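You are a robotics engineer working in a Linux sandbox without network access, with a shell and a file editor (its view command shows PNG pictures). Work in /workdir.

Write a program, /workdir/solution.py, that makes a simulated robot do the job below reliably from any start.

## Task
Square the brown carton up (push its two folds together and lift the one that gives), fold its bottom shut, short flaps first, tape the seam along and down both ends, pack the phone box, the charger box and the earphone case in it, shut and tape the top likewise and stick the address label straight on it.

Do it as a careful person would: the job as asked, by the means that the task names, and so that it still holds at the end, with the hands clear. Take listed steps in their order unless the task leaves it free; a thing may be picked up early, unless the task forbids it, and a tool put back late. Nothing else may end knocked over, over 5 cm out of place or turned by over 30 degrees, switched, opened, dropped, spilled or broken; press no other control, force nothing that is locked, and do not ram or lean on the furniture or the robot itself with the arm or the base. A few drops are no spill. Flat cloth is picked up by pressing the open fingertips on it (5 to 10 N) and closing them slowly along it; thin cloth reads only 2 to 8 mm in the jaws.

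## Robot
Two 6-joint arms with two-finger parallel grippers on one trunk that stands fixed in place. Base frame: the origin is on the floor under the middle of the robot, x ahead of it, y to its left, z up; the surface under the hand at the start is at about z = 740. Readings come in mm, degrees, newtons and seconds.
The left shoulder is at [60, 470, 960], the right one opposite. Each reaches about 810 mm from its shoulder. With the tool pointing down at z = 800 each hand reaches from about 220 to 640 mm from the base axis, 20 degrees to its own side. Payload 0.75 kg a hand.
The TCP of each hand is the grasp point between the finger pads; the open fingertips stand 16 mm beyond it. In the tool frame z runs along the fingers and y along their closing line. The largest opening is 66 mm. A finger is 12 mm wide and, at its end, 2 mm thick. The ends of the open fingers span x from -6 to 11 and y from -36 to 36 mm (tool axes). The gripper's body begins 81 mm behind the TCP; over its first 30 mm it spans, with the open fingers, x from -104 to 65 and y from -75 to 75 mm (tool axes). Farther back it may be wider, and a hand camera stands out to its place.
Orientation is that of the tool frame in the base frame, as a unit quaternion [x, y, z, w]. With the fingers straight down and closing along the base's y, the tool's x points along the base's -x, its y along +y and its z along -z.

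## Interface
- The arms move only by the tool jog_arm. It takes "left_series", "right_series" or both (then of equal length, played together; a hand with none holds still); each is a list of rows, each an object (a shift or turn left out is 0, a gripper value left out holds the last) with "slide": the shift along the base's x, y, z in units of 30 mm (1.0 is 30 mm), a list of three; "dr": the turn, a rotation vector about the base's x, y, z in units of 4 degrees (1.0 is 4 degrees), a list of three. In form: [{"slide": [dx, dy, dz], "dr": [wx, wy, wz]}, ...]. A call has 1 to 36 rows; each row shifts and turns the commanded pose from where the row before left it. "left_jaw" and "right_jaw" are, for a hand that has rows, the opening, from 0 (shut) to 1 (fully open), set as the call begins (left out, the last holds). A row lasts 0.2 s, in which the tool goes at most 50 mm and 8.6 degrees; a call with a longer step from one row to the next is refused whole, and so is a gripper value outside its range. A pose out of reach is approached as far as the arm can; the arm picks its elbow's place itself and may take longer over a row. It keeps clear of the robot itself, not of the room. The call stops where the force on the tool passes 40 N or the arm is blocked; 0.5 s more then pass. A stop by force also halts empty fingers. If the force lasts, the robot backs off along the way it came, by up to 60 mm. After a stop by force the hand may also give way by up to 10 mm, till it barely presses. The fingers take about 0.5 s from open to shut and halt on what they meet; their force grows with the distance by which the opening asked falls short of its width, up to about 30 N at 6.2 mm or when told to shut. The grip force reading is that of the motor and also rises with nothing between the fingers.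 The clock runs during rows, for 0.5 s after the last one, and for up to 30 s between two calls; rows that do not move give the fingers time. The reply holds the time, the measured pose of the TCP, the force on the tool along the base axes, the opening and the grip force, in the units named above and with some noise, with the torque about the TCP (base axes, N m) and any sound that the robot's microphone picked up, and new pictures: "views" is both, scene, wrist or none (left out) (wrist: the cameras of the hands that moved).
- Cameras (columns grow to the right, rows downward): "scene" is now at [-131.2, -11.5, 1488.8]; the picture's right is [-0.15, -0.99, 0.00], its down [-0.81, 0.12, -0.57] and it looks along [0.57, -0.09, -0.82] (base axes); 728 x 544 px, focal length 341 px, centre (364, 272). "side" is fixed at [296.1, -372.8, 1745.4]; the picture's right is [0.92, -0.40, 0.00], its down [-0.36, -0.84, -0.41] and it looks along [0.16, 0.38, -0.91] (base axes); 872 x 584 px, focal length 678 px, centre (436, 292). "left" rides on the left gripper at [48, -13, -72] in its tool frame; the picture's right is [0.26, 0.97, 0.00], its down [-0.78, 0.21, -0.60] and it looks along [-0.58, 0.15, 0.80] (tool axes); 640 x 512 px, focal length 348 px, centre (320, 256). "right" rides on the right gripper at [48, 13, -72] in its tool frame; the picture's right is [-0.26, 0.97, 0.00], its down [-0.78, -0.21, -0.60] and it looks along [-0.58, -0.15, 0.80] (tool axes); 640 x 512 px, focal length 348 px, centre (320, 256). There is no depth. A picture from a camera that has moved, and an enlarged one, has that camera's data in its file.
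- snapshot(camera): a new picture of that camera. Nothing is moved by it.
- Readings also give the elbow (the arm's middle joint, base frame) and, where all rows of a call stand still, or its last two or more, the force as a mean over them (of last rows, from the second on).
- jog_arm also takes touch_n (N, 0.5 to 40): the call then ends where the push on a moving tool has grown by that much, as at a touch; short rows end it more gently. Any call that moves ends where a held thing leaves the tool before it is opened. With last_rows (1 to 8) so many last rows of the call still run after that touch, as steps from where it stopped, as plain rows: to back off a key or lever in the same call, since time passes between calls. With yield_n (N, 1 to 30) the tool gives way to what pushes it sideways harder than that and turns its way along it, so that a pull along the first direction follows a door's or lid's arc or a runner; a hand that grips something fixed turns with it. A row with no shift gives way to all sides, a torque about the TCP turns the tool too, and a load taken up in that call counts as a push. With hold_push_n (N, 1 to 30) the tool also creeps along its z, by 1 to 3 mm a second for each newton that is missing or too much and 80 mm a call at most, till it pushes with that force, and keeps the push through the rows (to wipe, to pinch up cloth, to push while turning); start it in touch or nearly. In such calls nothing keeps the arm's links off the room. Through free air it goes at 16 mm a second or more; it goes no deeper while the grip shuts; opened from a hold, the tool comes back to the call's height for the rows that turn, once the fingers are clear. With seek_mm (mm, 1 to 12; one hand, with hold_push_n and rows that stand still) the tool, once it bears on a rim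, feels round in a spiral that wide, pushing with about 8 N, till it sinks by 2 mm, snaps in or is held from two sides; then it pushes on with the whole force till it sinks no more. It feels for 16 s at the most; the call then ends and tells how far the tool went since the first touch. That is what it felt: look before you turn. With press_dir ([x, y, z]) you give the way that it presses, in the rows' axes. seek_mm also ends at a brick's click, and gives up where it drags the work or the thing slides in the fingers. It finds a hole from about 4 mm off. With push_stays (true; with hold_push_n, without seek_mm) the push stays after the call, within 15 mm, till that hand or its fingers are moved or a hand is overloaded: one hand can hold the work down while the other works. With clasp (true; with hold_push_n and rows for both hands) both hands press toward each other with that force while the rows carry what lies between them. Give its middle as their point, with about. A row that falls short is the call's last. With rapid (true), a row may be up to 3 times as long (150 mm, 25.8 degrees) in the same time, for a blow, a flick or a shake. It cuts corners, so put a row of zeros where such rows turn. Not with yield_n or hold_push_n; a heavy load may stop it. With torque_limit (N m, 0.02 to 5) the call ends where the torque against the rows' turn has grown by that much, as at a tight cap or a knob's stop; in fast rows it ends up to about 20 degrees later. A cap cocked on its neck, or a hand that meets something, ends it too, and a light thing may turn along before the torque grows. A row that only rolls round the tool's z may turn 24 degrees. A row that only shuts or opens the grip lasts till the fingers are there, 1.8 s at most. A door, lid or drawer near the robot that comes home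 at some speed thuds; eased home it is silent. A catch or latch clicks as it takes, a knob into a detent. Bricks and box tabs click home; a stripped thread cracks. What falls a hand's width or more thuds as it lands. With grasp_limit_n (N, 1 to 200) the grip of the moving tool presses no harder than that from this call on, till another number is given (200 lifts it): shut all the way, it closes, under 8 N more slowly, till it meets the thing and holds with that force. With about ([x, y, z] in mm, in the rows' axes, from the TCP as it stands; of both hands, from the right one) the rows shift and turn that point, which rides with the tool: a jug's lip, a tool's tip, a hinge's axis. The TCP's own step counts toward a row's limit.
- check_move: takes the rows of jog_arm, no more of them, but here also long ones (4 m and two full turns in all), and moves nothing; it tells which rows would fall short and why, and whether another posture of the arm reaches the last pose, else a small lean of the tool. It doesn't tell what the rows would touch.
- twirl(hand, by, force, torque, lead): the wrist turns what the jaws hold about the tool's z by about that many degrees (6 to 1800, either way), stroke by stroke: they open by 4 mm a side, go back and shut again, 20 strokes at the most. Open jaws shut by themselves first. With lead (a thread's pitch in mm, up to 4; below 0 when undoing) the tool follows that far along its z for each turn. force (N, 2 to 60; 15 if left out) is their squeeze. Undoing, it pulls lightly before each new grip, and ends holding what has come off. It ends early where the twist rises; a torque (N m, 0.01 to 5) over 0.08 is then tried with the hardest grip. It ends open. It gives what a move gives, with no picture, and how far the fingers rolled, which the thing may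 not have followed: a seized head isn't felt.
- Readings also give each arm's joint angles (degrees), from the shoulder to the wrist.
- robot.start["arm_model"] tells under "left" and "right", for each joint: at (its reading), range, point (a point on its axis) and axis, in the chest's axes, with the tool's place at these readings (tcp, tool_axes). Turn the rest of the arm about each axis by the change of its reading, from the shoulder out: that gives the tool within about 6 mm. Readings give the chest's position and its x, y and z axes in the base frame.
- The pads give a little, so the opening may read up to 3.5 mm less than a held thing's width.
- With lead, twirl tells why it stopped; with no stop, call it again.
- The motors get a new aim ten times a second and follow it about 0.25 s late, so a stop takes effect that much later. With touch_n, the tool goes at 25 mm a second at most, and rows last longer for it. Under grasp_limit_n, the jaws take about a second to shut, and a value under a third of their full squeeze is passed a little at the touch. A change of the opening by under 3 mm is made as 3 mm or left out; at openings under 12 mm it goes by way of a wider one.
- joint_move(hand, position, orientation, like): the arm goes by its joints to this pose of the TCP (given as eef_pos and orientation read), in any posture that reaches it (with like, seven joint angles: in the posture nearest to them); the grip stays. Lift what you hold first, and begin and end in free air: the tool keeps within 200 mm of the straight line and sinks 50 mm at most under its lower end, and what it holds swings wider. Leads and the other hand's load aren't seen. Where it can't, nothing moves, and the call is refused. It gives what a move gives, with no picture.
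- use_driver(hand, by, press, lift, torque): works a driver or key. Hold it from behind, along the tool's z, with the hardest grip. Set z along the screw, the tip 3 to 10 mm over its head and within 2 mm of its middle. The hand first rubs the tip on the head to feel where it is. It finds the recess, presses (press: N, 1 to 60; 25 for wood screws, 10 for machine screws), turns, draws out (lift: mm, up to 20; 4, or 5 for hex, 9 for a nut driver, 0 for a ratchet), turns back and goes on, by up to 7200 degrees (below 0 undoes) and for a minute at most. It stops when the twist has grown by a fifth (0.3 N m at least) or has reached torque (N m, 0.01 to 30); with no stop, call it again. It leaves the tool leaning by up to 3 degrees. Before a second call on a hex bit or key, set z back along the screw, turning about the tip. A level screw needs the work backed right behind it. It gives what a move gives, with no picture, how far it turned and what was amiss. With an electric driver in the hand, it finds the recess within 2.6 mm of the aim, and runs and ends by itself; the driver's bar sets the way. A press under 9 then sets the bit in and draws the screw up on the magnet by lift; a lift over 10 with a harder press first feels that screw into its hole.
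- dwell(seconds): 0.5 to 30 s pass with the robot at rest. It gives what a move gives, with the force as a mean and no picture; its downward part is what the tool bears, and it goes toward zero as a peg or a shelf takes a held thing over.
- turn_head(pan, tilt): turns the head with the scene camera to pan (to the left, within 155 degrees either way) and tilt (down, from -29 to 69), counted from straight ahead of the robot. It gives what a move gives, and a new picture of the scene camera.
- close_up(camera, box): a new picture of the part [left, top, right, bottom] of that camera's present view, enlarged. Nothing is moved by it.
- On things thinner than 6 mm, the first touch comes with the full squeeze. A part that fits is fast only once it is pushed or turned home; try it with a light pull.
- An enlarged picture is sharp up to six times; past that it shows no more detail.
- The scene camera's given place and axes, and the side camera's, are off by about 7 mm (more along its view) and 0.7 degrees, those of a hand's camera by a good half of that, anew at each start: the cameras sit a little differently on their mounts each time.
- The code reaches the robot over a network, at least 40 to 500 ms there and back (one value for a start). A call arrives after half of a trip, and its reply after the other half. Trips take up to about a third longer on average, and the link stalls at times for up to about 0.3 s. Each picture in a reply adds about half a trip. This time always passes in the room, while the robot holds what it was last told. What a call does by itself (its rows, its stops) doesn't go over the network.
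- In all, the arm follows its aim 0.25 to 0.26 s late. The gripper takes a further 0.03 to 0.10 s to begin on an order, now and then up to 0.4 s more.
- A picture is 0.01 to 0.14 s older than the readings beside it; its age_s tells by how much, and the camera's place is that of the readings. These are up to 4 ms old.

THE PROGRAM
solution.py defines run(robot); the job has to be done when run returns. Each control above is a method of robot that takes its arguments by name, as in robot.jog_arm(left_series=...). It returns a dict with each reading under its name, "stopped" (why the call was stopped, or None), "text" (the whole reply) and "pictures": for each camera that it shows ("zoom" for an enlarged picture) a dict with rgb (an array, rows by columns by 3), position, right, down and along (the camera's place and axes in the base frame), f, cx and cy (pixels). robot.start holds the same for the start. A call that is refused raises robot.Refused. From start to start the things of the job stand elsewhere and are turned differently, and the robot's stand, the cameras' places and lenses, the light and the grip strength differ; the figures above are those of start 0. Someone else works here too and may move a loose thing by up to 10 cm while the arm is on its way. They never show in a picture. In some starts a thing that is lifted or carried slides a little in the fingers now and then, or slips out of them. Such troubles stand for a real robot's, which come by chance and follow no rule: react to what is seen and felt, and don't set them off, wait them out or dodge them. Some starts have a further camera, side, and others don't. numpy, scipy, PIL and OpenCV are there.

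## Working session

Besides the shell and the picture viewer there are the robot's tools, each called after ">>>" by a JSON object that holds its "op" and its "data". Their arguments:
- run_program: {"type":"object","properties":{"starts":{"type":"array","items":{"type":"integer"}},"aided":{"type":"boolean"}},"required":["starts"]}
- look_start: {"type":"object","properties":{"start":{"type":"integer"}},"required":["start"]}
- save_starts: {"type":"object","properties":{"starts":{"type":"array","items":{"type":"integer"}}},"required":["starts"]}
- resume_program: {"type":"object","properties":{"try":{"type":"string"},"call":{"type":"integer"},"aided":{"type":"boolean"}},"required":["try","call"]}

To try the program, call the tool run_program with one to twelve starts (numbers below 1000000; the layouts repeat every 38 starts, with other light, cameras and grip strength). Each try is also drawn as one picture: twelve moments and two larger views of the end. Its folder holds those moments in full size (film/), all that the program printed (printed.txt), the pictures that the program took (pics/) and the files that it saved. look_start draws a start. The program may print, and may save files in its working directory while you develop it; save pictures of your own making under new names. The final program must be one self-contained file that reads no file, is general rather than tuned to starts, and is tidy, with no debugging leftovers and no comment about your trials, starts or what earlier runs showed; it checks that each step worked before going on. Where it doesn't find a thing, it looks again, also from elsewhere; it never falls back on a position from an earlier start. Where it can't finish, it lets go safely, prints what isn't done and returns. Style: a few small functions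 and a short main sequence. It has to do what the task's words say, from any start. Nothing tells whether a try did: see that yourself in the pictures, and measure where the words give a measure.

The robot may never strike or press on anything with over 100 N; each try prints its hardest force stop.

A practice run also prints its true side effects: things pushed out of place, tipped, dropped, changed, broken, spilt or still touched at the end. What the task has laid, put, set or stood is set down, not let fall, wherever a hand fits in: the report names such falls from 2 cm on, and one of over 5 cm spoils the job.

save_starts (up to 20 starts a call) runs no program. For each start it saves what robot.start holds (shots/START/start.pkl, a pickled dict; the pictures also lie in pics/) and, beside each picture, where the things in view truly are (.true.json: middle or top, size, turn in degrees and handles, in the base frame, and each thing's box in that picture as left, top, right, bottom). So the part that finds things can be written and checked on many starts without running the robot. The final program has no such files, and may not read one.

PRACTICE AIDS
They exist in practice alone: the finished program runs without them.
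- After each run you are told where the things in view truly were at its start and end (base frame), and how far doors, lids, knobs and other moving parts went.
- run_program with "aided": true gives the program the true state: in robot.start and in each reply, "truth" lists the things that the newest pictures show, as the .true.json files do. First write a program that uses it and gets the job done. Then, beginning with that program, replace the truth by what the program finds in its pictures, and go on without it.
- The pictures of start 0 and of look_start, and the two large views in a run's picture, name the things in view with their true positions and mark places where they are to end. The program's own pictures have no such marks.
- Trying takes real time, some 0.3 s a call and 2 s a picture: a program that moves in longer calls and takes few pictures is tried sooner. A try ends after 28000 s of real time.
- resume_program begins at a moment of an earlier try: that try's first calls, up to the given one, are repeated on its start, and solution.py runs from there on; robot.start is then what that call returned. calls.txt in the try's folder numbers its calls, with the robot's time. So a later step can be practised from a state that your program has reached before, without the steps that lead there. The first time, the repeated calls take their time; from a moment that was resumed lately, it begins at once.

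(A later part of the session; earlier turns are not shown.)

```bash
cd /workdir && cat src/core.py
```

```text
"""Squares a flat carton up, tapes its bottom, packs it, tapes its top and labels it."""
import math
from collections import namedtuple

import cv2
import numpy as np
from scipy.optimize import least_squares
from scipy.spatial.transform import Rotation

X, Y, Z = np.eye(3)
ZERO = np.zeros(3)
TABLE = 740.0


class Trouble(Exception):
    """A step did not work out."""


# ---------------------------------------------------------------- geometry

# A place, an orientation, and the force that the hand is to exert there.
Pose = namedtuple('Pose', 'p R force', defaults=(ZERO,))
# A block on the table: the middle of its base, the way of its length, and its length, width and height.
Thing = namedtuple('Thing', 'centre along size')


def vec(*values):
    return np.array(values, float)


def norm(v):
    return float(np.linalg.norm(v))


def unit(v):
    return np.asarray(v, float) / norm(v)


def sin(degrees):
    return math.sin(math.radians(degrees))


def cos(degrees):
    return math.cos(math.radians(degrees))


def wrap(degrees, period=360):
    return (degrees + period / 2) % period - period / 2


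def level(yaw):
    """The horizontal direction with this yaw."""
    return vec(cos(yaw), sin(yaw), 0)


def yaw_of(v):
    return math.degrees(math.atan2(v[1], v[0]))


def at_height(p, z):
    return vec(p[0], p[1], z)


def turn(axis, degrees):
    return Rotation.from_rotvec(unit(axis) * math.radians(degrees)).as_matrix()


def turn_between(a, b):
    """Rotation vector in degrees that takes orientation a to b."""
    return np.degrees(Rotation.from_matrix(b @ a.T).as_rotvec())


def frame(z, x=None, y=None):
    """The orientation with this z axis whose x or y axis is nearest to the one given."""
    z = unit(z)
    x = unit(np.cross(np.cross(z, x) if y is None else y, z))
    return np.c_[x, np.cross(z, x), z]


def blend(a, b, s):
    R = Rotation.from_rotvec(np.radians(turn_between(a.R, b.R)) * s).as_matrix() @ a.R
    return Pose(a.p + s * (b.p - a.p), R, a.force + s * (b.force - a.force))


def shifted(pose, shift, force=ZERO):
    return Pose(pose.p + shift, pose.R, force)


def distances(points, thing):
    """How far points are from a thing."""
    local = (points - thing.centre) @ np.c_[thing.along, np.cross(Z, thing.along), Z]
    beyond = np.c_[np.abs(local[:, :2]) - np.divide(thing.size[:2], 2), local[:, 2] - thing.size[2]]
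    return np.linalg.norm(np.maximum(beyond, 0), axis=1) + np.minimum(beyond.max(1), 0)


# ---------------------------------------------------------------- arms

SHOULDER = vec(60, -470, 960)       # of the right arm; the left one is its mirror image
UPPER_ARM, FOREARM, HAND, ELBOW_SET = 305.9, 300.0, 200.0, 11.31
JOINT_LOW = vec(-173, -102, 28, -173, -103, -173)
JOINT_HIGH = vec(173, 68, 176, 173, 124, 173)
STIFFNESS = vec(1.5, 3.8, 3.4, 0.9, 1.8, 0.17) * 1000       # N mm per degree
FRICTION = vec(0.1, 0.62, 0.45, 0.2, 0.26, 0.2)             # degrees by which a moving joint trails
SAG = 7.6                                                   # N of its own weight that the arm does not make up for
FINGERTIPS = Pose(vec(0, 0, 16), np.eye(3))
# Balls that make up a hand without its fingers: x, y, z in the tool frame, and radius.
HAND_BALLS = np.array([(0, -60, -96, 16), (0, 60, -96, 16), (0, -25, -100, 22), (0, 25, -100, 22), (46, 0, -78, 22),
                       (-55, 0, -102, 22), (-102, 0, -112, 26), (0, 0, -145, 36), (0, 0, -200, 34)], float)


class Arm:
    """Kinematics of one arm, and the aims that make its soft joints follow a path and press as asked.

    Poses are those of the working frame: the fingertips, or the part of a held thing that does the work.
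    """

    def __init__(self, name):
        self.name = name
        self.side = 1 if name == 'left' else -1
        self.mirror = np.diag([1.0, -self.side, 1.0])
        self.work = FINGERTIPS
        self.load = 0.0
        self.force = ZERO
        self.way = np.zeros(6)
        self.leads = np.array([-FRICTION, FRICTION])
        self.joints = self.goal = self.aim = self.width = None

    def tcp(self, q):
        upper, fore = 90 - q[1] - ELBOW_SET, 90 - q[1] - q[2]
        wrist = (level(q[0]) * (UPPER_ARM * cos(upper) + FOREARM * cos(fore))
                 + Z * (UPPER_ARM * sin(upper) + FOREARM * sin(fore)))
        T = (Rotation.from_euler('ZY', [q[0], -fore], degrees=True)
             * Rotation.from_euler('XYX', q[3:], degrees=True)).as_matrix()
        R = np.c_[-T[:, 2], T[:, 1], T[:, 0]]
        return Pose(self.mirror @ (SHOULDER + wrist + HAND * R[:, 2]), self.mirror @ R @ self.mirror)

    def pose_at(self, q):
        p, R, _ = self.tcp(q)
        return Pose(p + R @ self.work.p, R @ self.work.R)

    @property
    def pose(self):
        """Where the working frame is."""
        return self.pose_at(self.joints)

    @property
    def target(self):
        """Where the working frame was last sent."""
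        return self.pose_at(self.goal)._replace(force=self.force)

    def postures(self, pose):
        """The joint angles, within their ranges, that put the working frame at this pose."""
        R = pose.R @ self.work.R.T
        wrist = self.mirror @ (pose.p - R @ self.work.p - HAND * R[:, 2]) - SHOULDER
        span, out = norm(wrist), norm(wrist[:2])
        if not 60 < span < UPPER_ARM + FOREARM:
            return []
        upper = math.atan2(wrist[2], out) + math.acos((UPPER_ARM ** 2 + span ** 2 - FOREARM ** 2) / (2 * UPPER_ARM * span))
        fore = math.degrees(math.atan2(wrist[2] - UPPER_ARM * math.sin(upper), out - UPPER_ARM * math.cos(upper)))
        q1, q2 = yaw_of(wrist), 90 - math.degrees(upper) - ELBOW_SET
        R = self.mirror @ R @ self.mirror
        T = Rotation.from_euler('ZY', [q1, -fore], degrees=True).as_matrix().T @ np.c_[R[:, 2], R[:, 1], -R[:, 0]]
        q4, q6 = yaw_of((-T[2, 0], T[1, 0])), yaw_of((T[0, 2], T[0, 1]))
        q5 = math.degrees(math.acos(np.clip(T[0, 0], -1, 1)))
        both = [vec(q1, q2, 90 - fore - q2, *w) for w in ((q4, q5, q6), (wrap(q4 + 180), -q5, wrap(q6 + 180)))]
        return [q for q in both if np.all(q > JOINT_LOW) and np.all(q < JOINT_HIGH)]

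    def nearest(self, pose, q, within=360):
        found = [c for c in self.postures(pose) if np.abs(c - q).max() < within]
        if not found:
            raise Trouble(f'the {self.name} hand cannot reach {np.round(pose.p)}')
        return min(found, key=lambda c: np.abs(c - q).sum())

    def reaches(self, pose):
        """Whether the arm gets there with its elbow still well bent."""
        return any(q[2] > 48 for q in self.postures(pose))

    def homeward(self, point):
        """The horizontal direction from a point to the shoulder."""
        return unit(at_height(self.mirror @ SHOULDER - point, 0))

    def raised(self, pose, height):
        """A pose this far above another, tipped toward the shoulder if it can't be reached otherwise."""
        axis = np.cross(Z, self.homeward(pose.p))
        poses = [Pose(pose.p + height * Z, turn(axis, lean) @ pose.R) for lean in range(0, 45, 4)]
        return next(filter(self.reaches, poses), poses[0])

    def clearance(self, pose, things, opening):
        """The least room between the hand, at this pose and with its fingers that far apart, and things."""
        fingers = [(0, side * (opening / 2 + 0.1 * back), 16 - back, 3 + 0.17 * back) for side in (-1, 1) for back in (2, 25, 55)]
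        balls = np.vstack([HAND_BALLS, fingers])
        R = pose.R @ self.work.R.T
        points = pose.p + (balls[:, :3] - self.work.p) @ R.T
        return min([(distances(points, thing) - balls[:, 3]).min() for thing in things], default=math.inf)

    def levers(self, q, point):
        """Shift in mm, per radian of each joint, of a point fixed in the tool frame."""
        places = [self.tcp(q + 0.01 * step) for step in np.vstack([np.zeros(6), np.eye(6)])]
        places = np.array([p + R @ point for p, R, _ in places])
        return (places[1:] - places[0]) / math.radians(0.01)

    def lead_to(self, q, force):
        """The aim for the next row: ahead of q by what friction, weight and the wanted force take up."""
        step = q - self.goal
        self.way = np.clip(self.way + step / 0.08, -1, 1)
        self.goal, self.force = q, force
        torque = self.levers(q, vec(0, 0, -0.7 * HAND))[:, 2] * SAG
        if self.load or force.any():
            torque += self.levers(q, self.work.p) @ force + self.levers(q, self.work.p / 2)[:, 2] * self.load
        return self.tcp(q + (self.leads * [1 - self.way, 1 + self.way]).sum(0) / 2 + torque / STIFFNESS)

    def learn(self):
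        """Takes from what the joints are off by, in free air, how far ahead their aims have to be."""
        error = self.goal - self.joints
        self.leads = self.leads + error * np.array([self.way < -0.5, self.way > 0.5])
        self.leads = np.clip(self.leads, -3 * FRICTION - 0.5, 3 * FRICTION + 0.5)
        self.way = np.where(np.abs(error) > 0.1, np.sign(error), self.way)

    def lag(self):
        """How far the working frame is short of where it was sent."""
        return self.target.p - self.pose.p


def row_count(a, b, mm, degrees):
    return max(1, math.ceil(max(norm(b.p - a.p) / mm, norm(turn_between(a.R, b.R)) / degrees,
                                norm(b.force - a.force) / 3) - 1e-6))


class Rig:
    """The robot, with moves along poses for one arm or both."""

    def __init__(self, robot):
        self.robot = robot
        self.left, self.right = self.arms = Arm('left'), Arm('right')
        self.heard = []
        self.obstacles = []
        self.read(robot.start)
        for arm in self.arms:
            self.restart(arm)
            arm.aim = Pose(arm.aim.p + 8 * Z, frame(-Z, y=Y))

    def read(self, reply):
        for arm in self.arms:
            if arm.name + '_width' in reply:
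                arm.joints = np.delete(vec(*reply[arm.name + '_joint angles']), 2)
                arm.width = reply[arm.name + '_width']
        for line in reply['text'].split('\n'):
            if line.startswith('heard:'):
                self.heard += line[6:].replace(',', ' ').split()
        return reply

    def call(self, control, **arguments):
        try:
            return self.read(getattr(self.robot, control)(**arguments))
        except self.robot.Refused as refusal:
            raise Trouble(f'{control} was refused: {refusal}')

    @staticmethod
    def restart(arm):
        """After a stop the controller goes on from where the arm is."""
        arm.goal, arm.aim, arm.force = arm.joints, arm.tcp(arm.joints), ZERO
        arm.way = np.zeros(6)

    def move(self, paths, speed=25, jaws=None, rest=0, **options):
        """Takes the arms along their paths, {arm: pose or poses}, in step; speed is in mm a row."""
        paths = {arm: [path] if isinstance(path, Pose) else list(path) for arm, path in paths.items()}
        here = {arm: arm.target for arm in paths}
        tracks = {arm: [(arm.goal, arm.force)] for arm in paths}
        for i in range(max(map(len, paths.values()))):
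            there = {arm: path[min(i, len(path) - 1)] for arm, path in paths.items()}
            rows = max(row_count(here[arm], there[arm], speed, min(6, 2 + speed / 5)) for arm in paths)
            for arm, track in tracks.items():
                for row in range(1, rows + 1):
                    pose = blend(here[arm], there[arm], row / rows)
                    track.append((arm.nearest(pose, track[-1][0], within=50), pose.force))
            here = there
        self.play({arm: track[1:] + track[-1:] * rest for arm, track in tracks.items()}, jaws, **options)

    def route(self, arm, pose, opening):
        """Joint angles, a row apart, on the lowest way to a pose that keeps the hand off the obstacles."""
        def room(q):
            return arm.clearance(arm.pose_at(q), self.obstacles, opening)

        end = arm.nearest(pose, arm.goal * vec(1, 1, 1, 0, 0, 0) + vec(0, 0, 0, 0, 60, 0))
        routes = []
        for height in (0, 40, 80, 130, 190):
            try:
                stops = [arm.goal] + [arm.nearest(arm.raised(arm.pose_at(q), height), q) for q in (arm.goal, end) if height] + [end]
            except Trouble:
                break
            route = [a + (b - a) * s for a, b in zip(stops, stops[1:])
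                     for s in np.linspace(0, 1, 2 + int(np.abs((b - a) / vec(4, 4, 4, 7, 7, 8)).max()))[1:]]
            routes.append((min(map(room, route)), route))
            if routes[-1][0] > min(25, room(arm.goal) - 2, room(end) - 2):
                break
        return max(routes, key=lambda route: route[0])[1]

    def swing(self, poses, jaws=None):
        """Takes the arms through free air to their poses, {arm: pose}."""
        routes = {arm: self.route(arm, pose, max(arm.width, (jaws or {}).get(arm, 0))) for arm, pose in poses.items()}
        rows = max(map(len, routes.values()))
        self.play({arm: [(route[min(row, len(route) - 1)], ZERO) for row in range(rows)] for arm, route in routes.items()}, jaws)

    def play(self, tracks, jaws=None, **options):
        """Sends rows that lead the arms through their tracks of (joint angles, force)."""
        series = {arm: [] for arm in tracks}
        for steps in zip(*tracks.values()):
            aims = {arm: arm.lead_to(*step) for arm, step in zip(tracks, steps)}
            parts = max(row_count(arm.aim, aim, 48, 8.3) for arm, aim in aims.items())
            for arm, aim in aims.items():
                series[arm] += parts * [{'slide': list((aim.p - arm.aim.p) / 30 / parts),
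                                         'dr': list(turn_between(arm.aim.R, aim.R) / 4 / parts)}]
                arm.aim = aim
        options.update({arm.name + '_jaw': float(np.clip(mm / 66, 0, 1)) for arm, mm in (jaws or {}).items()})
        for first in range(0, max(map(len, series.values())), 36):
            reply = self.call('jog_arm', **{arm.name + '_series': rows[first:first + 36]
                                            for arm, rows in series.items()}, **options)
            if reply['stopped'] or 'out of reach' in reply['text']:
                for arm in self.arms if reply['stopped'] else tracks:
                    self.restart(arm)
                raise Trouble(reply['stopped'] or 'an arm was in its own way or the other one\'s')

    def settle(self, *arms, within=1.5):
        """Corrects what the arms, in free air, are off by."""
        for _ in range(3):
            off = [arm for arm in arms if norm(arm.lag()) > within]
            if not off:
                break
            for arm in off:
                arm.learn()
            self.play({arm: [(arm.goal, arm.force)] for arm in off})

    def reach(self, paths, **options):
        self.move(paths, **options)
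        self.settle(*paths)

    def feel(self, ways, most=30):
        """Edges the arms on the way they came, {arm: direction}, until each is held up; tells whether all were."""
        trails = {arm: [arm.pose.p @ way] for arm, way in ways.items()}
        for _ in range(int(most / 3)):
            self.move({arm: shifted(arm.target, 3 * ways[arm], arm.force) for arm in trails})
            for arm, trail in list(trails.items()):
                trail.append(arm.pose.p @ ways[arm])
                if len(trail) > 2 and trail[-1] - trail[-3] < 2.2:
                    del trails[arm]
            if not trails:
                return True
        return False

    def grip(self, arm, opening, **options):
        """Sets the opening in mm and gives the fingers time."""
        self.play({arm: [(arm.goal, arm.force)] * 4}, {arm: opening}, **options)

    def retire(self):
        """Takes both hands up and aside, out of the head's view of the table."""
        self.swing({arm: Pose(vec(280, 520 * arm.side, 1060), frame(-Z, x=-X)) for arm in self.arms})

    def wait(self, seconds):
        self.call('dwell', seconds=seconds)


def leaning(toward, lean, x=None, y=None):
    """Fingers down, with the hand tipped toward this horizontal direction."""
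    return frame(-Z * cos(lean) - toward * sin(lean), x=x, y=y)
```

```bash
cd /workdir && cat src/square.py src/goods.py
```

```text
# ---------------------------------------------------------------- squaring up

LONG, SHORT, WALL, FLAP, CARD = 220.0, 150.0, 96.0, 76.0, 3.3      # inner sizes of the carton, and its thickness
SEAM = level(137)                                                  # how the seam runs while the carton is worked on


def work_spot(scene):
    x = max(372, scene.edge + 85)
    return vec(x, -SHOULDER[1] - math.sqrt(655 ** 2 - (x - SHOULDER[0]) ** 2), TABLE)


def flat_goal(scene):
    """Where the flat carton is squared up: on the table, and with room for a hand between it and the tape gun."""
    return vec(max(375, scene.edge + 70), max(-190, (scene.gun.p + scene.gun.R @ GUN_HANDLE)[1] + 340), TABLE)


def ramp(x, *points):
    """Piecewise linear in x, through points given as x, y, x, y, ..."""
    return float(np.interp(x, points[::2], points[1::2]))


def in_step(moments):
    """A list of {arm: pose} as {arm: list of poses}."""
    return {arm: [moment[arm] for moment in moments] for arm in moments[0]}


def drag_points(rig, stops):
    """For each hand, its poses on a point of the flat carton that it reaches at all stops; None if there is none."""
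    options = {arm: [] for arm in rig.arms}
    for arm in rig.arms:
        for length in np.linspace(-160, 160, 9):
            for width in np.linspace(-100, 100, 5):
                points = [centre + along * length + np.cross(along, Z) * width + 12 * Z for centre, along in stops]
                home = arm.homeward(points[0])
                poses = [Pose(p, leaning(home, 35 if arm is rig.left else 22, x=home)) for p in points]
                if all(pose.p[0] > 290 and arm.reaches(pose) for pose in poses):
                    options[arm].append(poses)

    def merit(pair):
        left, right = (np.array([pose.p for pose in poses]) for poses in pair)
        off_middle = norm(at_height((left[0] + right[0]) / 2 - stops[0][0], 0))
        return min(norm(left[0] - right[0]), 300) - off_middle if np.all((left - right)[:, 1] > 170) else -math.inf

    best = max(((a, b) for a in options[rig.left] for b in options[rig.right]), key=merit, default=None)
    return dict(zip(rig.arms, best)) if best and merit(best) > 0 else None


def drag_flat(rig, centre, along, goal):
    """Slides the flat carton, under both hands' fingertips, toward lying across the table at goal."""
    swing = wrap(90 - yaw_of(along))
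    for part in (1, 0.7, 0.5, 0.3, 0.15):
        paths = drag_points(rig, [(centre + (goal - centre) * s, turn(Z, swing * s) @ along) for s in np.linspace(0, part, 6)])
        if paths:
            break
    else:
        raise Trouble('the flat carton is out of reach')
    rig.swing({arm: shifted(path[0], 110 * Z) for arm, path in paths.items()}, jaws={rig.left: 0, rig.right: 0})
    rig.move({arm: shifted(path[0], 12 * Z) for arm, path in paths.items()})
    rig.move({arm: shifted(path[0], ZERO, -5 * Z) for arm, path in paths.items()}, speed=8)
    rig.move({arm: [shifted(b, ZERO, 1.6 * (b.p - a.p) / max(norm(b.p - a.p), 4) - 5 * Z) for a, b in zip(path, path[1:])]
              for arm, path in paths.items()}, speed=12)
    rig.move({arm: [path[-1], shifted(path[-1], 110 * Z)] for arm, path in paths.items()})


def at_folds(rig, corner, along, angle=0.0, tilt=0.0, force=0.0, out=0.0, up=0.0):
    """Both hands at the folds of the tube that is open by angle and stands on its lower corner, tilted."""
    left = corner + LONG * (along * cos(tilt) + Z * sin(tilt))
    right = corner + SHORT * (Z * sin(angle - tilt) - along * cos(angle - tilt))
    push = force * unit(left - right)
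    lean_left, lean_right = ramp(left[2] - TABLE, 5, 29, 45, 48), ramp(angle, 7, 28, 40, 40)
    return {rig.left: Pose(left + along * out + Z * up, leaning(along, lean_left, x=np.cross(Z, along)), -push * min(1, tilt / 4)),
            rig.right: Pose(right - along * (out + 5) + Z * (up + 3), leaning(-along, lean_right, x=-along), push)}


def squeeze_open(rig, centre, along, hover=0.5):
    """Pushes the folds together, lifting the right one, until the tube is bent well past square."""
    left, right = rig.arms
    corner = centre - along * (LONG - SHORT) / 2
    rig.move(at_folds(rig, corner, along, out=13, up=75), jaws={left: 0, right: 30})
    rig.reach(at_folds(rig, corner, along, out=13, up=40))
    rig.move(at_folds(rig, corner, along, out=13, up=9), speed=15)
    rig.feel({left: -Z, right: -Z})
    start = Pose(right.pose.p + hover * Z, right.target.R)
    rig.move({right: [start, shifted(start, along * ((left.pose.p - start.p) @ along - LONG - SHORT + 8))]}, speed=6)
    rig.move({right: Pose(right.pose.p, start.R, 10 * along)}, speed=4)
    errors = {arm: arm.pose.p - pose.p for arm, pose in at_folds(rig, corner, along).items()}
    closed = norm(left.pose.p - right.pose.p)

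    def hands(*state, **offsets):
        return {arm: shifted(pose, errors[arm], pose.force) for arm, pose in at_folds(rig, corner, along, *state, **offsets).items()}

    for angle, force in ((3, 13), (7, 14), (7, 26), (15, 15)):
        rig.move({right: hands(angle, 0, force)[right]}, speed=5)
    rig.move(in_step([hands(a, ramp(a, 15, 0, 125, 35), ramp(a, 30, 11, 60, 5)) for a in (22, 30, 50, 70, 90, 110, 128)]), speed=8)
    rig.wait(30)
    rig.move(in_step([hands(120, 22, 2), hands(108, 11), hands(92, 4), hands(85, 2, out=5)]), speed=8)
    rig.move(hands(90, out=40, up=40), speed=12)


def stand_on_top_flaps(rig, base, along, spot):
    """Takes the lying tube, whose lower wall has its middle at base, by its upper bottom flap and stands it bottom up."""
    hand, away = rig.right, np.cross(along, Z)
    pinch = base - away * (WALL / 2 + FLAP - 34) + Z * (SHORT + 1.5 * CARD)
    height = WALL + 2 * FLAP - 34

    def pitched(degrees):
        return frame(away * cos(degrees) - Z * sin(degrees), x=-along)

    R = pitched(28)
    before = Pose(pinch - 75 * R[:, 2], R)
    rig.move({rig.left: shifted(rig.left.target, vec(0, 60, 150)), hand: shifted(hand.target, vec(0, -20, 170))})
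    rig.swing({hand: shifted(before, 60 * Z)}, jaws={hand: 66})
    rig.reach({hand: before})
    rig.move({hand: Pose(pinch - 8 * Z, R)}, speed=15)
    rig.move({hand: Pose(pinch + 8 * Z, R)}, jaws={hand: 0}, speed=4, rest=2)
    hanging = at_height(spot + 20 * X, TABLE + height + 30)
    rig.move({hand: [Pose(pinch + (hanging - pinch) * s + Z * 50 * sin(180 * s), pitched(28 + 62 * s))
                     for s in np.linspace(0.1, 1, 10)]}, speed=15)
    start, swing = hanging - away * SHORT / 2, wrap(yaw_of(-SEAM) - yaw_of(along))
    path = [Pose(start + (at_height(spot, start[2]) - start) * s + turn(Z, swing * s) @ away * (SHORT + CARD) / 2,
                 turn(Z, swing * s) @ pitched(90)) for s in np.linspace(0.1, 1, 10)]
    rig.reach({hand: path})
    rig.move({hand: shifted(path[-1], -32 * Z, -Z)}, speed=6)
    rig.grip(hand, 40)
    rig.move({hand: shifted(path[-1], 60 * Z)}, speed=15)

# ---------------------------------------------------------------- goods

PACKING_LEAN, PACKING_HOLD = 18, {'phone box': -28, 'charger box': 14, 'earphone case': 0}


def outline(thing, margin=0.0):
    (x, y), (c, s) = thing.centre[:2], thing.along[:2]
    length, width = thing.size[0] / 2 + margin, thing.size[1] / 2 + margin
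    return np.float32([(x + c * length * i - s * width * j, y + s * length * i + c * width * j)
                       for i, j in ((1, 1), (-1, 1), (-1, -1), (1, -1))])


def overlap(thing, others, margin=0.0):
    """The area that a thing, grown by margin, shares with others."""
    own = outline(thing, margin)
    return sum(cv2.intersectConvexConvex(own, outline(other))[0] for other in others)


def usable(arm, pose, width, scene):
    """Whether a hand, with its fingers that far apart, gets down to this pose past the label feeder."""
    toward = unit(at_height(pose.R[:, 0], 0))
    hand = [Thing(pose.p + toward * (3 - 20 * pose.R[:, 2] @ toward), toward, (36, width + 45)), Thing(pose.p + toward * 60, toward, (90, 50))]
    return sum(overlap(part, scene.feeder) for part in hand) < 50 and all(arm.reaches(shifted(pose, Z * up)) for up in (0, 80))


def grip_on(good, way, lean, offset=0.0):
    """Fingertips either side of a good, the hand tipped toward one of its ends (way is 1 or -1)."""
    toward = good.along * way
    return Pose(at_height(good.centre + toward * offset, TABLE + 6 + lean / 8), leaning(toward, lean, x=toward))


def ways_to_grip(arm, good, scene, lean, offset=0.0):
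    ways = sorted((1, -1), key=lambda way: -way * good.along @ arm.homeward(good.centre))
    return [way for way in ways if usable(arm, grip_on(good, way, lean, offset), good.size[1] + 16, scene)]


def packing_grip(rig, name, good, scene):
    """The right hand's grip for lowering this good into the carton; None if it can't be had where the good lies."""
    for way in ways_to_grip(rig.right, good, scene, PACKING_LEAN, PACKING_HOLD[name]):
        return grip_on(good, way, PACKING_LEAN, PACKING_HOLD[name])
    return None


def take(rig, arm, good, pose):
    """Picks a good up; tells whether it is in the hand."""
    width = good.size[1]
    rig.swing({arm: shifted(pose, 130 * Z)}, jaws={arm: width + 16})
    rig.reach({arm: shifted(pose, Z * (good.size[2] + 15))})
    rig.move({arm: pose}, speed=10); rig.show('at good', arm)
    rig.grip(arm, 0, grasp_limit_n=18)
    rig.move({arm: shifted(pose, 80 * Z)}, speed=15); rig.show('lifted', arm)
    return abs(arm.width - width) < 7


def carry(rig, arm, good, source, target):
    if take(rig, arm, good, source):
        rig.swing({arm: shifted(target, 80 * Z)})
        rig.reach({arm: shifted(target, 30 * Z)})
        rig.move({arm: shifted(target, -2 * Z)}, speed=8); rig.show('put', arm)
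        rig.grip(arm, good.size[1] + 14, grasp_limit_n=200)
        rig.move({arm: shifted(target, 100 * Z)})


def slide(rig, arm, good, source, target):
    rig.swing({arm: shifted(source, 90 * Z)}, jaws={arm: 0})
    rig.reach({arm: shifted(source, 35 * Z)})
    rig.move({arm: shifted(source, 8 * Z)})
    if rig.feel({arm: -Z}, most=21):
        shift = target.p - source.p
        rig.move({arm: [Pose(arm.pose.p, source.R, -3 * Z), Pose(arm.pose.p + shift, source.R, 1.5 * unit(shift) - 3 * Z)]}, speed=8)
    rig.move({arm: shifted(arm.target, 90 * Z)})


def free_places(good, scene, in_use):
    """Where on the table a good could lie, the nearest places first."""
    others = [other for other in scene.goods.values() if other is not good] + scene.feeder
    spots = [vec(x, y, TABLE) for x in np.arange(scene.edge + 35, 585, 10) for y in np.arange(-260, scene.mat, 10)]
    for spot in sorted(spots, key=lambda spot: norm(spot - good.centre)):
        for along in (good.along, X, Y, level(45), level(135)):
            place = Thing(spot, along, good.size)
            corners = outline(place)
            if (corners[:, 0].min() > scene.edge + 8 and corners[:, 1].max() < scene.mat + 12
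                    and not overlap(place, in_use, 6) and not overlap(place, others, 14)):
                yield place


def plan_shift(rig, name, scene, in_use, suits):
    """How to get a good to a free place that suits: (carry or slide, arm, good, from, to); None if there is no way."""
    good = scene.goods[name]
    grips = [(arm, way, lean) for lean in (10, 20, 30) for arm in rig.arms for way in ways_to_grip(arm, good, scene, lean)]
    others = [other for other in scene.goods.values() if other is not good] + scene.feeder + [scene.carton]
    for place in free_places(good, scene, in_use):
        if grips and suits(place):
            for arm, way, lean in grips:
                for there in ways_to_grip(arm, place, scene, lean):
                    return carry, arm, good, grip_on(good, way, lean), grip_on(place, there, lean)
        elif not grips and place.along is good.along and can_grip(rig, place, scene):
            if any(overlap(good._replace(centre=centre), others) > 30 for centre in np.linspace(good.centre, place.centre, 8)[2:]):
                continue
            for arm in rig.arms:
                home = arm.homeward(good.centre)
                poses = [Pose(thing.centre + Z * good.size[2], leaning(home, 45, x=home)) for thing in (good, place)]
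                if all(usable(arm, pose, 0, scene) for pose in poses):
                    return (slide, arm, good, *poses)
    return None


def can_grip(rig, good, scene):
    return any(ways_to_grip(arm, good._replace(centre=good.centre + shift), scene, 20)
               for arm in rig.arms for shift in [-12 * arm.homeward(good.centre)])


def zones_in_use(scene):
    """Where the carton and the hands will be before the goods are packed."""
    flat, goal = scene.carton, flat_goal(scene)
    sweep = [Thing(flat.centre + (goal - flat.centre) * s, turn(Z, wrap(90 - yaw_of(flat.along)) * s) @ flat.along, flat.size)
             for s in np.linspace(0.2, 1, 5)]
    return sweep + [Thing(goal, Y, (400, 260)), Thing(goal + 215 * Y, Y, (90, 50)),
                    Thing(work_spot(scene) + 15 * SEAM, SEAM, (290, 190))]


def plan_clearing(rig, scene):
    """The next shift that clears the room for the carton; None if it is clear or can't be made any clearer."""
    in_use = zones_in_use(scene)
    in_the_way = [name for name, good in scene.goods.items() if overlap(good, in_use) > 20]
    for name in in_the_way:
        plan = plan_shift(rig, name, scene, in_use + [scene.carton], lambda place: True)
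        if plan:
            return plan
    for name, good in scene.goods.items() if in_the_way else ():
        plan = name not in in_the_way and plan_shift(rig, name, scene, in_use + [scene.carton], lambda place: place.centre[0] + place.centre[1] > good.centre[0] + good.centre[1] + 30)
        if plan:
            return plan
    return None
```

```bash
cd /workdir && cat src/flaps.py src/tape.py src/flip.py
```

```text
# ---------------------------------------------------------------- flaps

# A standing carton: the middle of its upper rim, at the height of the long flaps' hinges, and the way of its seam.
Box = namedtuple('Box', 'top along')


def hinge_of(box, outward):
    """The middle of the hinge of the flap on this side."""
    if abs(outward @ box.along) > 0.7:
        return box.top + outward * (LONG + CARD) / 2 - 4 * Z
    return box.top + outward * (SHORT + CARD) / 2


def pinching(box, outward, angle, radius, shift, R):
    """A hand round a flap that is folded in by angle; it is shifted along the hinge, and lies as R at the upright flap."""
    tilt = turn(np.cross(outward, Z), angle)
    return Pose(hinge_of(box, outward) + shift + tilt @ Z * radius, tilt @ R)


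def on_flap(box, outward, angle, radius, R, gap=0.0, moment=0.0):
    """Fingertips on the outside of a flap that is folded in by angle, bearing on it with this moment."""
    normal = Z * sin(angle) + outward * cos(angle)
    clear = CARD / 2 + 6 * abs(R[:, 0] @ normal) + gap
    return Pose(hinge_of(box, outward) + (Z * cos(angle) - outward * sin(angle)) * radius + normal * clear, R, -normal * moment / radius)


def break_crease(rig, box, goal, side):
    """Pinches the flap on one side (degrees from the seam), draws the carton to its goal and bends the flap in.

    A fresh crease is so stiff that a push would only skew or shift the carton.
    """
    hand, way, most, shift, lean = (rig.left, 0, 50, 72, 40) if side % 180 else (rig.right, 90, 58, -33, 25)

    def pose(where, angle, radius=44):
        toward = turn(Z, way) @ where.along
        return pinching(where, turn(Z, side) @ where.along, angle, radius, toward * shift, leaning(toward, lean, x=toward))

    rig.swing({hand: pose(box, 0, 115)}, jaws={hand: 60})
    rig.reach({hand: pose(box, 0)}, speed=15)
    rig.grip(hand, 0)
    rig.move({hand: [pose(goal, angle) for angle in np.linspace(0, most, 4)]}, speed=12, rest=3); flaps(rig,'bent',END)
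    rig.move({hand: pose(goal, most / 2)}, speed=15)
    rig.grip(hand, 30)
    rig.move({hand: [pose(goal, most / 2, 100), pose(goal, 15, 125)]}); flaps(rig,'free',END)


def fold_short_flaps(rig, box):
    """Folds both short flaps in at once, and creases them past level so that they stay down."""
    def hands(angle, radius, **bearing):
        return {arm: on_flap(box, box.along * arm.side, angle, radius,
                             leaning(box.along * arm.side, ramp(angle, 60, 24 if arm is rig.left else 14, 135, 14), x=box.along), **bearing)
                for arm in rig.arms}

    rig.swing({arm: arm.raised(pose, 45) for arm, pose in hands(0, 55, gap=15).items()}, jaws={rig.left: 66, rig.right: 66})
    rig.reach(hands(0, 55, gap=15))
    rig.move(in_step([hands(angle, 55, moment=3.2 * (angle - 15)) for angle in (15, 40, 65, 90)]), speed=12, rest=2)
    rig.move(in_step([hands(65, 55), hands(40, 55, gap=6)]), speed=15)
    rig.reach(hands(40, 32, gap=6), jaws={rig.left: 0, rig.right: 0}, rest=2)
    rig.move(in_step([hands(angle, 32, moment=3.2 * (angle - 40)) for angle in (65, 90, 115, 140)]), speed=12); flaps(rig,'deep',END)
    rig.wait(30)
    rig.wait(20)
    rig.move(in_step([hands(110, 32), hands(70, 32), hands(45, 32, gap=30)]), speed=15); flaps(rig,'free',END)


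def fold_long_flaps(rig, box):
    """Folds both long flaps in at once."""
    def hands(angle, **bearing):
        poses = {}
        for arm in rig.arms:
            outward = np.cross(box.along, Z) * arm.side
            toward = unit(outward + box.along * arm.side)
            poses[arm] = on_flap(box, outward, angle, 48, leaning(toward, 55, x=toward), **bearing)
        return poses

    rig.swing(hands(0, gap=35), jaws={rig.left: 0, rig.right: 0})
    rig.reach(hands(10, gap=10)); flaps(rig,'ready',END)
    for a in (40,65,90):
        rig.move(in_step([hands(x,moment=5*(x-20)) for x in (a-12,a)]), speed=12); flaps(rig,a,END)
    rig.wait(15)
    rig.move(in_step([hands(70), hands(40), hands(20, gap=30)]), speed=15); flaps(rig,'free',END)


def between(box, goal, part):
    return Box(box.top + (goal.top - box.top) * part, turn(Z, wrap(yaw_of(goal.along) - yaw_of(box.along)) * part) @ box.along)


def spread_long_flaps(rig, box, goal):
    """Draws the open carton to its goal and bends both long flaps out, to make room for a hand."""
    left, right = rig.arms

    def pose(arm, where, angle=0, radius=44):
        toward = where.along * arm.side
        return pinching(where, np.cross(toward, Z), angle, radius, toward * 25, leaning(toward, 25, x=where.along))

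    rig.swing({right: pose(right, box, 0, 115)}, jaws={right: 60})
    rig.reach({right: pose(right, box)}, speed=15)
    rig.grip(right, 0)
    rig.reach({right: [pose(right, between(box, goal, part)) for part in np.linspace(0.1, 1, 10)]}, speed=12); flaps(rig,'drawn',END)
    rig.swing({left: pose(left, goal, 0, 115)}, jaws={left: 60})
    rig.reach({left: pose(left, goal)}, speed=15)
    rig.grip(left, 0); flaps(rig,'both',END)
    rig.move({arm: [pose(arm, goal, angle) for angle in np.linspace(-10, -62, 5)] for arm in rig.arms}, speed=12, rest=10); flaps(rig,'bent',END)
    rig.move({arm: pose(arm, goal, -30) for arm in rig.arms}, speed=15)
    rig.move({arm: pose(arm, goal, -30) for arm in rig.arms}, jaws={left: 30, right: 30}, rest=3)
    rig.move({arm: [pose(arm, goal, -30, 100), pose(arm, goal, -15, 135)] for arm in rig.arms}); flaps(rig,'free',END)
# ---------------------------------------------------------------- taping

# The gun's frame: the origin in the roller, x from the handle to the roller, y to the blade's side.
GUN_HANDLE = vec(-235.3, 33.6, 0)
GUN_WEIGHT, ROLLER, LEG, PRESS = 5.0, 12.0, 52.0, 6.0
END_WALL = LONG / 2 + CARD + ROLLER


def gun_grip(gun):
    """The fingertips round the handle of the lying gun."""
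    R = frame(gun.R[:, 0] * sin(30) - Z * cos(30), y=-gun.R[:, 1])
    return Pose(gun.p + gun.R @ (GUN_HANDLE + 35 * X) - 3 * Z + R @ FINGERTIPS.p, R)


def take_gun(rig, gun):
    hand, grip = rig.right, gun_grip(gun)
    rig.swing({hand: shifted(grip, 40 * Z - 110 * grip.R[:, 2])}, jaws={hand: 66})
    rig.reach({hand: shifted(grip, -70 * grip.R[:, 2])})
    rig.reach({hand: grip}, speed=15)
    rig.grip(hand, 0)
    tcp = hand.tcp(hand.joints)
    hand.work, hand.load = Pose(tcp.R.T @ (gun.p - tcp.p), tcp.R.T @ gun.R), GUN_WEIGHT
    rig.move({hand: shifted(hand.target, 70 * Z)}, speed=10)


def return_gun(rig, gun):
    hand, grip = rig.right, gun_grip(gun)
    rig.swing({hand: shifted(gun, 230 * Z)})
    hand.work = FINGERTIPS
    rig.reach({hand: shifted(grip, 45 * Z)})
    rig.move({hand: grip}, speed=8)
    hand.load = 0.0
    rig.move({hand: grip}, rest=2); rig.show('gun down',hand)
    rig.grip(hand, 66)
    rig.move({hand: [shifted(grip, -70 * grip.R[:, 2]), shifted(grip, 80 * Z - 110 * grip.R[:, 2])]})


def across_seam(box, height=0.0, force=0.0):
    """The left hand's open fingers on both long flaps."""
    return Pose(box.top + box.along * 75 + Z * (height + 6), leaning(box.along, 45, x=box.along), -force * Z)


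def beside_seam(box, height=0.0, force=0.0):
    """The left hand's shut fingers on the far long flap, clear of the gun."""
    far = np.cross(box.along, Z)
    toward = unit(far + 0.7 * box.along)
    return Pose(box.top + far * 52 + box.along * 20 + Z * (height + 6), leaning(toward, 45, x=toward), -force * Z)


class Stroke:
    """The roller's run over a carton: up one end wall, along the seam and down the other."""

    def __init__(self, rig, box):
        self.rig, self.box = rig, box
        self.axes = np.c_[box.along, np.cross(Z, box.along), Z]
        self.origin = box.top + Z * CARD / 2
        self.aside = 0.0

    def pose(self, along, up, tilt, ahead=0.0, down=0.0):
        """The roller this far along the seam and above the shut flaps, the handle tilted forward, pressing."""
        R = self.axes @ frame(Y, x=-Z * cos(tilt) - X * sin(tilt))
        return Pose(self.origin + self.axes @ vec(along, self.aside, up), R, self.axes @ vec(ahead, 0, -down))

    def place(self):
        """Where the roller is: along the seam, across it and above the flaps."""
        return (self.rig.right.pose.p - self.origin) @ self.axes

    def go(self, *stops):
        self.rig.move({self.rig.right: [self.pose(*stop) for stop in stops]}, speed=10); gsee(self.rig,np.round(stops[-1]),self.box,END)

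    def roll(self, along):
        """Rolls on along the top; the roller runs where it points, so it is steered back to the seam."""
        self.aside = float(np.clip(self.aside - 0.7 * self.place()[1], -18, 18))
        self.go((along, ROLLER, ramp(along, -95, -12, -50, 5, 20, 15, 100, 42), 1, PRESS))

    def climb(self):
        """Lays the first leg and brings the roller over the edge onto the seam."""
        self.rig.reach({self.rig.right: self.pose(-END_WALL - 15, -LEG, -48)})
        self.go((-END_WALL, -LEG, -48), (-END_WALL, -LEG, -48, PRESS))
        self.origin = self.origin + self.box.along * (self.place()[0] + END_WALL)
        self.go((-END_WALL, -8, -45, PRESS))
        self.go((-END_WALL, 6, -42, 3), (-END_WALL + 4, 19, -35, 2), (-98, 19, -20, 1))
        self.go((-95, ROLLER, -12, 1, PRESS))
        for along in (-70, -45, -20, 5):
            self.roll(along)

    def finish(self):
        """Rolls on till the roller drops over the far edge, lays the second leg and cuts the tape."""
        for along in (30, 55, 80):
            self.roll(along)
        self.origin = self.origin + Z * (self.place()[2] - ROLLER)
        for along in range(95, 170, 6):
            self.roll(along)
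            if self.place()[2] < ROLLER - 7:
                break
        wall, self.aside = self.place()[0] + 2, 0.0
        self.go((wall + 3, -5, 50, 1, 1), (wall + 3, -20, 58))
        self.rig.settle(self.rig.right, within=3); gsee(self.rig,'settled',self.box,END)
        self.go((wall, -22, 58, -3, 1))
        self.go((wall, -24, 58, -PRESS, 2))
        wall = self.place()[0]
        self.go((wall, -40, 58, -PRESS, 2))
        self.go((wall, -LEG - 12, 58, -PRESS, 2))
        for tilt in range(48, 20, -4):
            self.go((wall, -LEG - 12, tilt, -PRESS))
            if 'snap' in self.rig.heard:
                break
        self.go((wall + 10, -LEG - 12, tilt), (wall + 30, -LEG, tilt), (wall + 35, 70, 30))
# ---------------------------------------------------------------- turning over

FORK = 44.0     # the opening with which a hand takes an upright edge of the carton


def turn_over(rig, box):
    """Takes the carton by two opposite upright edges, rolls it over their diagonal and sets it down at spot."""
    far = np.cross(box.along, Z)
    corner, bisector = box.along * (LONG / 2 + CARD) + far * (SHORT / 2 + CARD), unit(box.along + far)
    start, end = box.top - 58 * Z, at_height(box.top, TABLE + 60)

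    def hands(centre, part, force=0.0, out=0.0):
        R = turn(corner, -180 * part)
        pitch = ramp(part, 0, 28, 1, -35)
        return {arm: Pose(centre + R @ (corner - bisector * (FORK / 2 - out)) * arm.side,
                          R @ frame(-unit(corner) * arm.side * cos(pitch) - Z * sin(pitch), x=Z), -R @ unit(corner) * arm.side * force)
                for arm in rig.arms}

    high = [at_height(start + (end - start) * part, TABLE + 225) for part in np.linspace(0, 1, 13)]
    roll = in_step([hands(centre, part, 7) for centre, part in zip(high, np.linspace(0, 1, 13))])
    rig.swing(hands(start + 40 * Z, 0, out=60), jaws={arm: FORK for arm in rig.arms})
    rig.reach(hands(start, 0, out=15)); rig.show('near')
    rig.move(in_step([hands(start, 0), hands(start, 0, 7)]), speed=6, rest=2); fsee(rig,'clasp')
    rig.move(hands(high[0], 0, 7), speed=12); fsee(rig,'up')
    for k in range(4):
        rig.move(in_step([hands(centre, part, 7) for centre, part in list(zip(high, np.linspace(0, 1, 13)))[1+3*k:4+3*k]]), speed=12); fsee(rig,k)
    rig.move(hands(end + 20 * Z, 1, 7), speed=12); fsee(rig,'low')
    rig.move(hands(end - 4 * Z, 1, 7), speed=6); fsee(rig,'down')
    rig.move(in_step([hands(end, 1), hands(end + 5 * Z, 1, out=45), hands(end + 120 * Z, 1, out=70)]), speed=12); fsee(rig,'free')
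```

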